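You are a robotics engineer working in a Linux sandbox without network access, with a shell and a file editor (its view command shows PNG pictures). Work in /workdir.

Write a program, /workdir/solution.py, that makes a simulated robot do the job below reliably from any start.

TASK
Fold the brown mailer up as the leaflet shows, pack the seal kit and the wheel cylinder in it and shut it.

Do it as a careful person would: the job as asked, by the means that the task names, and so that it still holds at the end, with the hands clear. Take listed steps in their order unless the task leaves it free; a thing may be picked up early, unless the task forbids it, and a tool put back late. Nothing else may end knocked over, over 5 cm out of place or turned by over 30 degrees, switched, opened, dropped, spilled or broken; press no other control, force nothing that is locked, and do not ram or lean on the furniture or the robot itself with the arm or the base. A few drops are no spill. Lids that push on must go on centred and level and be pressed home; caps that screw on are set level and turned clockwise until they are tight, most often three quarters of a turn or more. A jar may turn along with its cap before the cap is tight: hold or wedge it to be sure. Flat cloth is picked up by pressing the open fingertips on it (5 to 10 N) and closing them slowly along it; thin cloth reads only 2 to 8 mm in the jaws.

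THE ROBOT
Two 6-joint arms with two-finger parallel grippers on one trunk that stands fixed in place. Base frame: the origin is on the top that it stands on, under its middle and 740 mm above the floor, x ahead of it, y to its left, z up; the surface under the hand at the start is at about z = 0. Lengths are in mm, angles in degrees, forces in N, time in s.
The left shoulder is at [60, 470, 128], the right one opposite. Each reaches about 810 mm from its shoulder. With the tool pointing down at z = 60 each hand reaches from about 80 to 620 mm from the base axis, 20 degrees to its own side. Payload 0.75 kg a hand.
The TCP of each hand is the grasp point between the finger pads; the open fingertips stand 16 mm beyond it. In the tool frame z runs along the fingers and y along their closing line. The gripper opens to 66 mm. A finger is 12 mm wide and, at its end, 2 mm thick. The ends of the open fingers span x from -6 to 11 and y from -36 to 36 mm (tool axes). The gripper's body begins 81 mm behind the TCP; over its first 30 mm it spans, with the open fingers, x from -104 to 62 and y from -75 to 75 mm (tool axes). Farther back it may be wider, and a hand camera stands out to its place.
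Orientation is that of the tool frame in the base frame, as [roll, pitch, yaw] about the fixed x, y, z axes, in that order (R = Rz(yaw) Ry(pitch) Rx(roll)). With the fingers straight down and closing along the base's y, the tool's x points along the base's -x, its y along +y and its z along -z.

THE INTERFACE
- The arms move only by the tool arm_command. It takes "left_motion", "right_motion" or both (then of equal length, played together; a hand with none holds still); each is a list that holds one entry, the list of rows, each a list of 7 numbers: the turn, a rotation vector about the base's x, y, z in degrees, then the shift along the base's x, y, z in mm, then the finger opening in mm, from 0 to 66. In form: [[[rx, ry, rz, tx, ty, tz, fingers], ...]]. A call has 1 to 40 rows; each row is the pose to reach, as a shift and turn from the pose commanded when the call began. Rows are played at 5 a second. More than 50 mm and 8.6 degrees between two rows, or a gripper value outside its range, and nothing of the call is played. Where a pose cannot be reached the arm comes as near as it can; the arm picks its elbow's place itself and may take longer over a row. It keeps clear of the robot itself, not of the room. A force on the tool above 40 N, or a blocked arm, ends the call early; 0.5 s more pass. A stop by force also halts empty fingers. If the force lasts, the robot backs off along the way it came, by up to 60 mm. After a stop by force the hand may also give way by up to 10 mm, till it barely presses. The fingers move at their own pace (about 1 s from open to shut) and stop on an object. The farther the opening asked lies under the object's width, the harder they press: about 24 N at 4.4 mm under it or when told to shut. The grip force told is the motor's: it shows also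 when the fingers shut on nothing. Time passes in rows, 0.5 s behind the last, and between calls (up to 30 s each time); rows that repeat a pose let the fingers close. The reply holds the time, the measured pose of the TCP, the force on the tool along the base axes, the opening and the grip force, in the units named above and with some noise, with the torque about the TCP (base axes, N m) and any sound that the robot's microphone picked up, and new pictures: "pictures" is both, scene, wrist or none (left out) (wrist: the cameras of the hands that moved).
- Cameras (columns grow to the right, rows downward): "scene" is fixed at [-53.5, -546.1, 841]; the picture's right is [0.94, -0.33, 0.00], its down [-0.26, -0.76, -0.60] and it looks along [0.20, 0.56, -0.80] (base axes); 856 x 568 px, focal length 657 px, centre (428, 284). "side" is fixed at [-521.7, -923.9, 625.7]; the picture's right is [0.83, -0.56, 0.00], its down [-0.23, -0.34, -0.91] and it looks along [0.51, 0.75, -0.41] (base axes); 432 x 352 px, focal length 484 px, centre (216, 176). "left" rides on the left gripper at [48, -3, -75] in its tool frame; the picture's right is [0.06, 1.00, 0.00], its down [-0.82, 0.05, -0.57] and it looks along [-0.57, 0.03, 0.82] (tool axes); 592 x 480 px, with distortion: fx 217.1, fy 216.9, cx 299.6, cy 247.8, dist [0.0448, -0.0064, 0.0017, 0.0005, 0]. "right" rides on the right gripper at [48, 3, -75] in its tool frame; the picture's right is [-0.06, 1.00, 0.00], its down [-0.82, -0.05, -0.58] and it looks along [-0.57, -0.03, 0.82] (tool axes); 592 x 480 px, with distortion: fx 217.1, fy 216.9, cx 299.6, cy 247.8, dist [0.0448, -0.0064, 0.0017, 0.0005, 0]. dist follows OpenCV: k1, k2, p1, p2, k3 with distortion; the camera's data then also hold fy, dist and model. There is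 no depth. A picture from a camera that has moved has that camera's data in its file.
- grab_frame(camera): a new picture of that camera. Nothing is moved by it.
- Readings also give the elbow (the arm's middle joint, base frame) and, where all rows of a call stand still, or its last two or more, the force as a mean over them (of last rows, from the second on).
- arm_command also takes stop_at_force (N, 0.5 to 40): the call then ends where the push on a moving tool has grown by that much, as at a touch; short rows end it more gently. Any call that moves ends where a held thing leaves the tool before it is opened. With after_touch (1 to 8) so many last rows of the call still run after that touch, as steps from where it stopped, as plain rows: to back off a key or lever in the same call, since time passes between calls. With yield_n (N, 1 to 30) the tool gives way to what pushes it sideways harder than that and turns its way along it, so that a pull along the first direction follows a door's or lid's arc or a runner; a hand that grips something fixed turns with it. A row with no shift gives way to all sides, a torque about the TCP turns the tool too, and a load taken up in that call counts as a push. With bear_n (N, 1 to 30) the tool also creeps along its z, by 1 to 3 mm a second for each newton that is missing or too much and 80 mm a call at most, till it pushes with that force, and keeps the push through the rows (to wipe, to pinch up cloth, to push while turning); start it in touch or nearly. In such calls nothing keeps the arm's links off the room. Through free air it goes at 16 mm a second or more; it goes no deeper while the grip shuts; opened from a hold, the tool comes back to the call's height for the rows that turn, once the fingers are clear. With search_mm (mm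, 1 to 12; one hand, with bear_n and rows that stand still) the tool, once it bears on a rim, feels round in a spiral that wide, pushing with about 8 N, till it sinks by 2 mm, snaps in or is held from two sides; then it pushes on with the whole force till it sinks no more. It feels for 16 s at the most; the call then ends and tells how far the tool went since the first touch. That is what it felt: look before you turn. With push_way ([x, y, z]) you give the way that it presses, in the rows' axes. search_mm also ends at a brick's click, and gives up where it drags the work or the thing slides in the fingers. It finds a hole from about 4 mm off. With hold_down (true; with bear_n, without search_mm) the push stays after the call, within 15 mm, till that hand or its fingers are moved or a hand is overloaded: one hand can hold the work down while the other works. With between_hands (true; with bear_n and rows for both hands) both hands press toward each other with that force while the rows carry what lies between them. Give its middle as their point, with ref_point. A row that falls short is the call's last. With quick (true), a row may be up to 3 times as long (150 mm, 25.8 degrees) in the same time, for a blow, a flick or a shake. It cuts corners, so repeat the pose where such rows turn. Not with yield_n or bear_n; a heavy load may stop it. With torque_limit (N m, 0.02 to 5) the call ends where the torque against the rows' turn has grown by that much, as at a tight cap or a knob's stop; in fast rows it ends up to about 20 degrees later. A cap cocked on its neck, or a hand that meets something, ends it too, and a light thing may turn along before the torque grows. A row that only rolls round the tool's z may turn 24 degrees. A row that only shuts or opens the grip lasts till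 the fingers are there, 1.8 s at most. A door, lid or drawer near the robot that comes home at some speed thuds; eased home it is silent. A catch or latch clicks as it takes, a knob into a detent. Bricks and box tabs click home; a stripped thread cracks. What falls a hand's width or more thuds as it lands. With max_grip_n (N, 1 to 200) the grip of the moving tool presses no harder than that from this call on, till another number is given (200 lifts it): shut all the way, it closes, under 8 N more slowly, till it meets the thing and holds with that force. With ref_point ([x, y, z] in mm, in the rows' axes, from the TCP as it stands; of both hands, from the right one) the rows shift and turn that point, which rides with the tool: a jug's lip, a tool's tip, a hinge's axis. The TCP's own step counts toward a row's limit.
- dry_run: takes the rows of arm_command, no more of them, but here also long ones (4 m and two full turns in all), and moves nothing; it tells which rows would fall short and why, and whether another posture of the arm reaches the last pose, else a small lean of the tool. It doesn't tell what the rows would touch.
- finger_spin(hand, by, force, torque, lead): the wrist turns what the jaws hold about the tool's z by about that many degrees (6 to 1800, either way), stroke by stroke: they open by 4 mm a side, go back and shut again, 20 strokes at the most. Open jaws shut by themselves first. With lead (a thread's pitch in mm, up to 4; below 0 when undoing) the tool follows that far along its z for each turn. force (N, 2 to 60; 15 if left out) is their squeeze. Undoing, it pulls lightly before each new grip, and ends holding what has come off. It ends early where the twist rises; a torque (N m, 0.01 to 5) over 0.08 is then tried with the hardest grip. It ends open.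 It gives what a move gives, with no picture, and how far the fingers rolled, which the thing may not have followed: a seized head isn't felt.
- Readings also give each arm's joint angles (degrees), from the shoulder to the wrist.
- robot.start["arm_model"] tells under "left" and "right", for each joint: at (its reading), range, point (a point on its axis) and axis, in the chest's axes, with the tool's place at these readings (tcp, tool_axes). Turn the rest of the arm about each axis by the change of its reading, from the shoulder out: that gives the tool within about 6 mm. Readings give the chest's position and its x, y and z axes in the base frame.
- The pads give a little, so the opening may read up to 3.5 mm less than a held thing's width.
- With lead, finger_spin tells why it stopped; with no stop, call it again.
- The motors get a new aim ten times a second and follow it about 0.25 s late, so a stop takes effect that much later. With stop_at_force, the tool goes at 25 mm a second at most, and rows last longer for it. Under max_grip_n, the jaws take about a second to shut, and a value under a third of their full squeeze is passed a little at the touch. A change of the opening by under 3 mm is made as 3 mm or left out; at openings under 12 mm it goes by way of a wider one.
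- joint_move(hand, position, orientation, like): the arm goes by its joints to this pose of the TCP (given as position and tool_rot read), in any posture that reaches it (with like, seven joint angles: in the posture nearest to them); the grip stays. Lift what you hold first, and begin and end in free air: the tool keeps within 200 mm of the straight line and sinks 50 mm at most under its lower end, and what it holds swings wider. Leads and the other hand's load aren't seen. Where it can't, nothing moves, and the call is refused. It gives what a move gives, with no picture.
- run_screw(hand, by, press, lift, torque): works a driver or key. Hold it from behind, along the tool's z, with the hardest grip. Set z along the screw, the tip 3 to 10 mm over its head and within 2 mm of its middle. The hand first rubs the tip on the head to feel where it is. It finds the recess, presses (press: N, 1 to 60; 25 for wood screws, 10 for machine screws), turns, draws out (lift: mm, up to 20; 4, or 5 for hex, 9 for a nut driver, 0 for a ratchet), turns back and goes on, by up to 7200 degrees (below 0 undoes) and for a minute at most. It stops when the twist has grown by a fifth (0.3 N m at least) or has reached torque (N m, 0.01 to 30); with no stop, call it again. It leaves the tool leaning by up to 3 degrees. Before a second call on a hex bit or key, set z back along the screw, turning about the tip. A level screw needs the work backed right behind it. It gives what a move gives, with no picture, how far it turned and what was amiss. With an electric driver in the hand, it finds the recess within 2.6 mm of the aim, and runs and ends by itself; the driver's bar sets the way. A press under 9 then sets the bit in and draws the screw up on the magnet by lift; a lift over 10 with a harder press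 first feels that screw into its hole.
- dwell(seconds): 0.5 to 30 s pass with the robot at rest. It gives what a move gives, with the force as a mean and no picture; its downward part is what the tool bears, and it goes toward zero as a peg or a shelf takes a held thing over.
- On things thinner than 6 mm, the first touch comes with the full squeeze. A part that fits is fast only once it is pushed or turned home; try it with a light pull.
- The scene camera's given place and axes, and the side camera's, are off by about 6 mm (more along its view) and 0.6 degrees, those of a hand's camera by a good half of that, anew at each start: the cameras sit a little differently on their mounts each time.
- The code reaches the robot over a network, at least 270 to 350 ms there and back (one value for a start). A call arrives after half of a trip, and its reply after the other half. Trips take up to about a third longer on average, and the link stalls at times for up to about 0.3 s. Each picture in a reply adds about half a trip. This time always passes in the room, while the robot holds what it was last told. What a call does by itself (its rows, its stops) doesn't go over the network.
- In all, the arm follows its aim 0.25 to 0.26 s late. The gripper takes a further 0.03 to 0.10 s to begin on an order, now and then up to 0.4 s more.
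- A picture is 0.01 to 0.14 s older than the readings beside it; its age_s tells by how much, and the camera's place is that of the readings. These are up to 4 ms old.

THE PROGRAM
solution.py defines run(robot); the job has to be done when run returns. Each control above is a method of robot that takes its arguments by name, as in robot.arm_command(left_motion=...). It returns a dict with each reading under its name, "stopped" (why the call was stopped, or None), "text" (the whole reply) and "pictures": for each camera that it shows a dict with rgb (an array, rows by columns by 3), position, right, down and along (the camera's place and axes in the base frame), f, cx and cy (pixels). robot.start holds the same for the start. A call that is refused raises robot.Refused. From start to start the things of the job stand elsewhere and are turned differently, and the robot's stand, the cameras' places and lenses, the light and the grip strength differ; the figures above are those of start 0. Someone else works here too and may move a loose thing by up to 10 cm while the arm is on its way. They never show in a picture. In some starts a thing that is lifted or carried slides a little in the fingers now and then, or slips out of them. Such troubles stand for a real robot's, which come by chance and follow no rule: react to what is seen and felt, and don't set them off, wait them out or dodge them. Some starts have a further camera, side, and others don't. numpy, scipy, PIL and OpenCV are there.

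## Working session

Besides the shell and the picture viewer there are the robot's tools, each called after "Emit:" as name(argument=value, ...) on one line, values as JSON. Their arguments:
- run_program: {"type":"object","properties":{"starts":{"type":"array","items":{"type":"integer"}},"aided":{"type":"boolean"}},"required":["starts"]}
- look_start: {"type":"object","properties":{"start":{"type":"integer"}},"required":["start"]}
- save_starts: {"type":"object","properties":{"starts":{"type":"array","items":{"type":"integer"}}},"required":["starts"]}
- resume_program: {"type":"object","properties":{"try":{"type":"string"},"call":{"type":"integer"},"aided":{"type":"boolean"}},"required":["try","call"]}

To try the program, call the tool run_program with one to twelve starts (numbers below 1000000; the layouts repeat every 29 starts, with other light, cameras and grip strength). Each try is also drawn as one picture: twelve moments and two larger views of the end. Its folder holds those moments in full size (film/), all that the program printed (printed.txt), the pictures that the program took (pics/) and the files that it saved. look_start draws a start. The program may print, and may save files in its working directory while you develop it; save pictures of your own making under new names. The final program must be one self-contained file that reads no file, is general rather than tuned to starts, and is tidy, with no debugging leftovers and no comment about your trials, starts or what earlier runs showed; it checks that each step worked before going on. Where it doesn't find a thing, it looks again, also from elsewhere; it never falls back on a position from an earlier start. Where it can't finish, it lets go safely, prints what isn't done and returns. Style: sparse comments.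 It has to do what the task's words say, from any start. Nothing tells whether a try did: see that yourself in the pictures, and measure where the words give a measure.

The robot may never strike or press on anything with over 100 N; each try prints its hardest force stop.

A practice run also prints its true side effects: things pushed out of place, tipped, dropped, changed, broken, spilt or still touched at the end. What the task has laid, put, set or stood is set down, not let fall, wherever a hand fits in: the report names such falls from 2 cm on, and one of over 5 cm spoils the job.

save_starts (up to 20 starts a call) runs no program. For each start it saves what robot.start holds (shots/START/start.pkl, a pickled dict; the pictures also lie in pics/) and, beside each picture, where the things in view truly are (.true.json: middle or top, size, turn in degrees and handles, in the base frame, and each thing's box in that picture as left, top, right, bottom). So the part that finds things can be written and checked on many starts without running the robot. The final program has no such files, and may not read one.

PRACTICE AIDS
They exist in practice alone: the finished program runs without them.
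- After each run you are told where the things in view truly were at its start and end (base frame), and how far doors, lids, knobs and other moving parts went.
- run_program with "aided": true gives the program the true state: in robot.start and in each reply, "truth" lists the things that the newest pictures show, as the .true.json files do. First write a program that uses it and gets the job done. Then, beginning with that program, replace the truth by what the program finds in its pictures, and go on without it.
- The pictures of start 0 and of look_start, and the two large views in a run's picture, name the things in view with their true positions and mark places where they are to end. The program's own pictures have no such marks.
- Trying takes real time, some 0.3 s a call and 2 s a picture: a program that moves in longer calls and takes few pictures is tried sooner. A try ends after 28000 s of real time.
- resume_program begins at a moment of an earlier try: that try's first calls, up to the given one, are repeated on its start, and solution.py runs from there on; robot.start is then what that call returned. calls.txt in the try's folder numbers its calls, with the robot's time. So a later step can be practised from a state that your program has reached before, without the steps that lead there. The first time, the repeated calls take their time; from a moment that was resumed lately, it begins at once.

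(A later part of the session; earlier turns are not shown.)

```bash
cd /workdir && ls dev && wc -l dev/*.py
```

```text
arm.py
box.py
cal1.pkl
chk.py
dbg.py
e10.py
geo.py
job.py
lay.py
lib0.py
old
plan.py
util.py
x1.py
x2.py
  130 dev/arm.py
   35 dev/box.py
   49 dev/chk.py
   63 dev/dbg.py
   13 dev/e10.py
   72 dev/geo.py
  170 dev/job.py
   11 dev/lay.py
   71 dev/lib0.py
   72 dev/plan.py
   21 dev/util.py
    2 dev/x1.py
   16 dev/x2.py
  725 total
```

```bash
cd /workdir && cat dev/job.py dev/x1.py
```

```text
class Failed(Exception): pass
UP = A(0, 0, 1)
DOWNWARD = dict(push_way=[0, 0, -1])
def pad(R, width):
    """The tip of the lower finger."""
    a, c = TIP + A(0, width / 2, 0), TIP - A(0, width / 2, 0)
    return a if (R @ a)[2] < (R @ c)[2] else c
def nose(R, way, width=0):
    """How far the fingertips stand out from their middle along a way."""
    C = np.array([(x, y, 16.) for x in (-6, 11) for y in (-width / 2 - 2, width / 2 + 2)])
    return ((C - TIP) @ R.T @ way).max()
def sole(R, width=0):
    """The lowest point of the fingertips, from their middle."""
    C = (np.array([(x, y, 16.) for x in (-6, 11) for y in (-width / 2 - 2, width / 2 + 2)]) - TIP) @ R.T
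    w = np.exp(C[:, 2].min() - C[:, 2]); return A(*(w @ C / w.sum())[:2], C[:, 2].min())
def give(h):
    """How far the arm yields upward, in mm per N."""
    return .1 + .9 * (np.linalg.norm((h.tip() - h.kin.point[0])[:2]) / 600) ** 2
def touch(b, h, p, R, off):
    """Sets a fingertip lightly on the table. Returns the height at which it came to rest."""
    p = p + ((R @ (off - TIP))[2] + nose(R, -UP, h.grip)) * UP
    b.go({h: [(p + 20 * UP, R), (p + 9 * UP,)]}, off=off, speed=8)
    b.settle({h: (p + 6 * UP, R)}, off=off, n=2)
    b.go({h: [(p - max(2, 3 * give(h)) * UP,)]}, off=off, speed=4)
    for _ in range(4):
        z = h.tip(off)[2]; b.go({h: [(h.aimed(off)[0] - 1.5 * UP,)]}, off=off)
        if z - h.tip(off)[2] < .4: break
    log('  touch', h.name[0], 'z %.1f give %.2f pen %.1f' % (h.tip(off)[2] - p[2], give(h), (h.tip(off) - h.aimed(off)[0])[2]), 'F', h.get('force'))
    return h.tip(off)[2]
def hold(b, goals, force=18, **kw):
    """Presses on the card with the fingertips."""
    low = {h: p - sole(R, h.grip) for h, (p, R) in goals.items()}
    b.go({h: [(low[h] + 24 * UP, goals[h][1]), (low[h] + 8 * UP,)] for h in goals}, speed=14)
    b.settle({h: (low[h] + 5 * UP, goals[h][1]) for h in goals}, tol=2, n=1)
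    b.go({h: [(low[h],)] for h in goals}, speed=4, hold=0)
    b.go({h: [(low[h],)] for h in goals}, hold=7, bear_n=force, **DOWNWARD, **kw)
    for h in goals: log('  hold', h.name[0], b.box.local(h.tip() - low[h] + b.box.p), 'F', h.get('force'), h.get('torque').tolist())
def let_go(b, hands, by=60):
    """Lifts hands that pressed. Pressing has shifted their commanded poses, which are set anew."""
    b.go({h: [(h.tip() + 25 * UP,), (h.tip() + 25 * UP - (by - 25) * h.true()[1][:, 2],)] for h in hands}, speed=20, hold=0)
    for h in hands: b.resync(h)
def flip(b, h, hinge, out, length, R, to=42, lean=7):
    """Raises a flat flap by the friction of a fingertip on its edge, far enough for the crease to keep some of it."""
    off = pad(R, 66); edge = hinge + out * length; touch(b, h, edge + 7 * out, R, off); deep = h.aimed(off)[0][2] - .5; over = lean
    for _ in range(3):
        b.go({h: [(edge - over * out + deep * UP,)]}, off=off, speed=3.5); lag = (h.tip(off) - h.aimed(off)[0]) @ out; show(b, 'butt', h, off=off)
        if lag > lean - 1.5 or MOCK: break
        over += min(5, lean - lag)
    b.go({h: [(hinge + out * (length * np.cos(a) - over - 6 * np.sin(a)) + UP * (1 + length * np.sin(a)),) for a in np.radians(np.linspace(5, to, 6))]}, off=off)
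    show(b, 'flip', h, off=off); peek(b, 'flip', (h.name,), use=False)
    b.go({h: [(hinge + out * (length + 16) + UP * length * np.sin(np.radians(to)) * .7,)]}, off=off, speed=10, hold=0)
def scoop(b, h, name, at, heading, length, roll, tilt=40):
    """Gets the lower finger under the edge of a flat flap; at is a point of the crease nearest to that edge."""
    m = b.box; R = m.aim(heading, 15, roll); off = pad(R, 66); out = lambda: -m.way(*Rz(heading)[:, 0]); flat = at - length * Rz(heading)[:2, 0]
    b.go({h: h.swing(m.at(*flat, 70) + 10 * out(), R, 66, off)}, off=off); peek(b, 'before', (h.name,))
    for k in range(5):
        flip(b, h, m.at(*at, 0), out(), length, R); peek(b, 'let', (h.name,), **{name: 10})
        if m.on(name, *flat, 0)[2] > 3.5: break
    else: raise Failed('not raised')
    R = m.aim(heading, tilt, roll); edge = m.on(name, *flat, 0) * A(1, 1, 0); touch(b, h, edge + 7 * out(), R, off)
    b.go({h: [(edge - 17 * out() + h.aimed(off)[0][2] * UP,)]}, off=off, speed=4); show(b, 'under', h, off=off)
    return off
def follow(b, h, way, off=TIP, lag=0, most=28, near=2.5, tries=3, loose=None):
    """Goes through poses under load, one at a time, and leads by what the arm has yielded so far."""
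    for k, (p, R) in enumerate(way + way[-1:] * tries):
        if b.go({h: [(p + lag, R)]}, speed=9, off=off, hold=0)['stopped']: return None
        lack = p - h.tip(off); log('    lack', lack @ Rz(b.box.yaw), 'lag', (lag + 0 * p) @ Rz(b.box.yaw), 'F', (h.get('force') @ Rz(b.box.yaw)).round(), 'other', (b.L if h is b.R else b.R).get('force').round()) if k >= len(way) - 1 else 0
        if k >= len(way) - 1 and np.linalg.norm(lack) < near: break
        lag = lag + .85 * lack; lag *= min(1, most / np.linalg.norm(lag))
        if loose is not None: lag -= loose * (lag @ loose - np.clip(lag @ loose, -14, 4 + k))
    return lag
def arc(at, a0, a1, step=9): return [at(a) for a in np.linspace(a0, a1, int(abs(a1 - a0) / step) + 2)[1:]]
def start(b):
    b.L.dq, b.R.dq = DQ0; peek(b, 'start')
def shift(b, x, y, yaw, spots):
    m, L, R = b.box, b.L, b.R
    Rs = {L: aim(-70, 0, 0), R: aim(80, 28, -70)}; spot = dict(zip((L, R), spots))
    b.go({h: h.swing(m.at(*spot[h], 70), Rs[h], 0, TIP) for h in Rs})
    hold(b, {h: (m.at(*spot[h], 3), Rs[h]) for h in Rs}, 6); peek(b, 'pressed')
    for k in range(3):
        spot = {h: m.local(h.tip())[:2] for h in Rs}; lead = {h: h.aimed()[0] - h.tip() for h in Rs}
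        turn, step = (yaw - m.yaw) * 1.2, A(x, y, 0) - m.p; n = int(max(abs(turn) / 3, np.linalg.norm(step) / 10)) + 1
        at = lambda h, t: m.p + step * t + Rz(m.yaw + turn * t) @ A(*spot[h], h.tip()[2])
        b.go({h: [(at(h, k / n) + lead[h],) for k in range(1, n + 1)] for h in Rs}, bear_n=6, **DOWNWARD); show(b, 'moved'); peek(b, 'moved', pose=(x, y, yaw))
        if abs(yaw - m.yaw) < 3 and np.linalg.norm(A(x, y, 0) - m.p) < 6: break
    let_go(b, Rs); peek(b, 'shifted', pose=(x, y, yaw))
def turn1(b): shift(b, 140, 138, 40, ((90, 70), (0, -130)))
def under(m, wall, a, v=None, u=None):
    v = v or -76 + 8 * min(a / 90, 1); u = u or 109 - 6 * min(a / 90, 1)
    Q = m.aim(*(A(90, 55, -90) + A(-24, -31, 48) * min(a / 110, 1))); n = m.frames(**{wall: a})[wall][0][:, 2]
    return m.on(wall, u * (1 if wall == 'back' else -1), v, 0, **{wall: a}) - n * 8.5 * abs(n @ Q[:, 0]), Q
def front_in(b):
    m, L, R = b.box, b.L, b.R; Rl = m.aim(-158, 35, -125)
    b.go({L: L.swing(m.at(8, 10, 70), Rl, 0, TIP)}); hold(b, {L: (m.at(8, 10, 3), Rl)}, 16)
    off = scoop(b, R, 'fearR', A(-85, -85), 90, 47.3, -90)
    b.go({R: [(m.at(-88, -114, 4),), under(m, 'front', 3, -100, 108)]}, off=off, speed=6); peek(b, 'in', ('right',), use=False, fearR=30)
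FLANKS = np.array([(x, y * (2 + .44 * d), -d) for d in np.arange(0, 60, 1.) for x in (min(-8, -5 - .33 * d), max(9, 5 + .33 * d)) for y in (-1, 1)])
def face(m, name, u, v, R, inner=False, steep=-90):
    """Where the shut fingertips are when they bear on a panel's outer (or inner) face, for each angle of its crease.
    Below the angle steep their flank bears on its edge and goes along with that."""
    _, _, out, shape = PANELS[name]; rest = max(np.dot(shape, out)) - np.dot((u, v), out); edge = A(u, v) + rest * A(*out)
    def at(a):
        k = {name: max(a, steep)}; F = m.frames(**k)[name][0]; n = F[:, 2] * (-1 if inner else 1); Q = R(a) if callable(R) else R; P = FLANKS @ Q.T
        return m.on(name, u, v, 3 * inner, **k) - n * (P @ n)[P @ F @ A(*out, 0) < rest].max() + m.on(name, *edge, 0, **{name: a}) - m.on(name, *edge, 0, **k), Q
    return at
def front_up(b):
    m, L, R = b.box, b.L, b.R; off = pad(R.aimed()[1], 66); at = lambda a: under(m, 'front', a)
    b.go({R: [under(m, 'front', 3, -73), under(m, 'front', 12, -72)]}, off=off, speed=6)
    lag = follow(b, R, arc(at, 12, 48), off, m.way(0, 4, 6), tries=0, loose=m.way(0, 1, 0))
    follow(b, R, arc(at, 48, 96), off, lag, tries=0); peek(b, 'swing', ('scene',), front=95)
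    b.go({R: arc(at, 96, 40) + [(m.at(-122, -80, 35),), (m.at(-122, -100, 80),)]}, off=off); peek(b, 'free', ('right', 'scene'), front=48)
def unset(b):
    m, R = b.box, b.R; at = face(m, 'fearR', -88, -122, m.aim(120, 25, -170), True); a = m.angle['fearR']
    b.go({R: R.swing(at(a + 25)[0] + 55 * UP, at(0)[1], 0, TIP)}); b.go({R: [at(a + 25)]}, speed=12)
    for to in (-14,):
        follow(b, R, arc(at, a + 10, to, 14), tries=1, most=10); peek(b, 'unset%d' % to, ('scene', 'right'), use=False, fearR=to)
        b.go({R: arc(at, to, a + 15, 14)}); peek(b, 'back', ('scene', 'right'), use=False, fearR=0)
    b.go({R: [(R.tip() + 60 * UP,)]}); peek(b, 'free', ('right', 'scene'))
def front_over(b):
    m, L, R = b.box, b.L, b.R; at = face(m, 'front', -100, -52, m.aim(72, 27, -160), steep=100); a0 = m.angle['front']
    p, Q = at(a0 - 10); b.go({R: [(p + m.way(-8, -10, 70), Q), (p + m.way(-8, -10, 0),), (p,)]}, speed=18); show(b, 'ready', R)
    follow(b, R, arc(at, a0 - 10, 138), TIP, 0, tries=1); peek(b, 'swing', ('scene',), use=False, front=138)
    b.go({R: arc(at, 138, 65, 14) + [(m.at(-95, -70, 110),)]}); peek(b, 'free', ('scene',), front=76); let_go(b, [L], 70)
def back_in(b):
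    m, L, R = b.box, b.L, b.R; Q = m.aim(90, 45, 0)
    b.go({R: R.swing(m.at(-10, -145, 90), Q, 0, TIP)}); hold(b, {R: (m.at(-10, -130, 3), Q)}, 16); peek(b, 'held')
    scoop(b, L, 'tuck', A(216.1, -40), 180, 58.1, -90)
chain = lambda a: dict(back=a, lid=a * .2, tuck=10)
def back_up(b):
    m, L = b.box, b.L; Q = L.aimed()[1]; off = pad(Q, 66); at = lambda a: (m.on('tuck', 254, -40, 0, **chain(a)), Q)
    b.go({L: arc(at, 2, 60, 6)}, off=off, speed=15); show(b, 'up', L, off=off); peek(b, 'up', ('scene', 'left'), use=False, **chain(60))
    b.go({L: arc(at, 60, 22, 6) + [(at(20)[0] + m.way(45, 0, 0),)]}, off=off, speed=20); peek(b, 'free', ('scene',), back=27, lid=1, tuck=10)
def back_over(b):
    m, L = b.box, b.L; Q = m.aim(180, 45, 180); edge = m.on('tuck', 274.2, -40, 0); top = lambda a: m.on('tuck', 274.2, -40, 0, **chain(a)) + m.way(-2, 0, -28)
    b.go({L: L.swing(edge + m.way(25, 0, -28), Q, 0, TIP)}); peek(b, 'ready', ('left',), use=False)
    b.go({L: [(edge + m.way(-2, 0, -28),)] + [(top(a),) for a in np.linspace(m.angle['back'] + 3, 62, 5)]}, speed=15); peek(b, 'up', ('scene',), use=False, **chain(62))
    at = face(m, 'back', 104, -68, Q)
    b.go({L: [at(66)]}, speed=12); show(b, 'down', L); peek(b, 'down', ('scene', 'left'), use=False, back=66, lid=14, tuck=0); lag = 0
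    for a0, a in ((66, 144),):
        lag = follow(b, L, arc(at, a0, a), TIP, lag, tries=1); peek(b, 'swing%d' % a, ('scene',), use=False, back=a, lid=13)
    b.go({L: arc(at, 144, 70, 14) + [(at(70)[0] + m.way(40, 0, 20),)]}); peek(b, 'free', ('scene',), back=80)
def travel(b, h, *poses, grip=0, off=TIP):
    for p, R in poses: b.go({h: h.swing(p, R, grip, off)}, off=off, hold=0)
def hold_left(b):
    m, L, R = b.box, b.L, b.R; Q = m.aim(-70, 31, -124)
    travel(b, L, (m.at(140, 20, 270), m.aim(180, 20, 180)), (m.at(-5, 60, 270), m.aim(-70, 0, -124)), (m.at(-10, 60, 80), Q))
    hold(b, {L: (m.at(-5, 46, 3), Q)}, 16); let_go(b, [R], 70); peek(b, 'held')
def ear(b, name, e, R0, R1):
    m, R = b.box, b.R; at = face(m, name, 85 * e, -117, lambda a: m.aim(*(R0 + (R1 - R0) * np.clip(a / 140, 0, 1))), steep=75); a0 = m.angle[name] - 22; p, Q = at(a0)
    travel(b, R, (p + m.way(-15 * (e > 0), -60, 25), Q), (p + m.way(0, -25, 0), Q)); b.go({R: [(p,)]}, speed=15); peek(b, 'ready', ('scene', 'right'), use=False)
    follow(b, R, arc(at, a0, 142, 14), tries=1, most=10); peek(b, 'over', ('scene', 'right'), use=False, **{name: 140})
    b.go({R: arc(at, 142, 50, 14) + [(m.at(25 * e, -160, 70),)]}); peek(b, 'free', ('scene',), **{name: 72})
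def ear_f(b): ear(b, 'fearR', -1, A(85, 28, 180), A(85, 28, 180))
def ear_b(b): ear(b, 'bearR', 1, A(92, 35, -4), A(58, 50, -4))
def side_in(b): scoop(b, b.R, 'innerR', A(-6, -156.6), 90, 66.4, -90)
curl = lambda a: dict(outerR=a, topR=6 + a * .12, innerR=6 + a * .1)
def side_up(b):
    m, R = b.box, b.R; Q = R.aimed()[1]; off = pad(Q, 66); at = lambda a: (m.on('innerR', -6, -200, 0, **curl(a)), Q)
    b.go({R: arc(at, 2, 88, 8)}, off=off, speed=15); show(b, 'up', R, off=off); peek(b, 'up', ('scene', 'right'), use=False, **curl(88), fearR=88, bearR=88)
    b.go({R: arc(at, 88, 30, 8) + [(at(30)[0] + m.way(0, -45, 0),)]}, off=off, speed=20); peek(b, 'free', ('scene', 'right'), **curl(42), fearR=72, bearR=72)
def side_over(b):
    m, R = b.box, b.R; Q = lambda t: m.aim(90, t, 90); lead = lambda w: TIP + A(0, w / 2, 0) * np.sign(Q(0)[:, 1] @ m.way(0, 1, 0))
    e = m.on('innerR', -13, -223, 0); a0 = m.angle['outerR']; top = lambda a: m.on('innerR', -13, -223, 0, **curl(a)) + m.way(0, -9, -20)
    travel(b, R, (e + m.way(0, -60, 60), m.aim(90, 12, 0)), (e + m.way(0, -40, 0), Q(8)), (e + m.way(0, -25, -20), Q(8)), grip=66, off=lead(66)); peek(b, 'ready', ('scene', 'right'), use=False)
    b.go({R: [(top(a),) for a in np.linspace(a0, 75, 4)]}, off=lead(66), speed=15); peek(b, 'push', ('scene', 'right'), use=False, **curl(75), fearR=85, bearR=85)
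    for g, tilt, w in ((50, 10, 66), (90, 12, 66), (120, 12, 50), (150, 8, 30), (172, 2, 16)):
        k = dict(outerR=90, topR=g / 2, innerR=g / 2); p = m.on('innerR', -13, -204, 0, **k) - Q(tilt) @ (lead(w) - TIP)
        b.go({R: [(p, Q(tilt), w)]}, speed=10); show(b, 'roll', R); peek(b, 'roll%d' % g, ('scene', 'right'), use=False, **k, fearR=90, bearR=90)
    b.go({R: [(m.at(-13, -85, 22), Q(0), 0)]}, hold=6); show(b, 'pinch', R); peek(b, 'pinch', ('scene', 'right'), use=False)
    b.go({R: [(None, None, 30)]}, hold=3); peek(b, 'open', ('scene', 'right'))
def run(robot): steps(robot, [(f.__name__, f) for f in (start, turn1, front_in, front_up, unset, front_over, back_in, back_up, back_over, hold_left, ear_f, ear_b, side_in, side_up, side_over)[:STOP]])
STOP = 15
```

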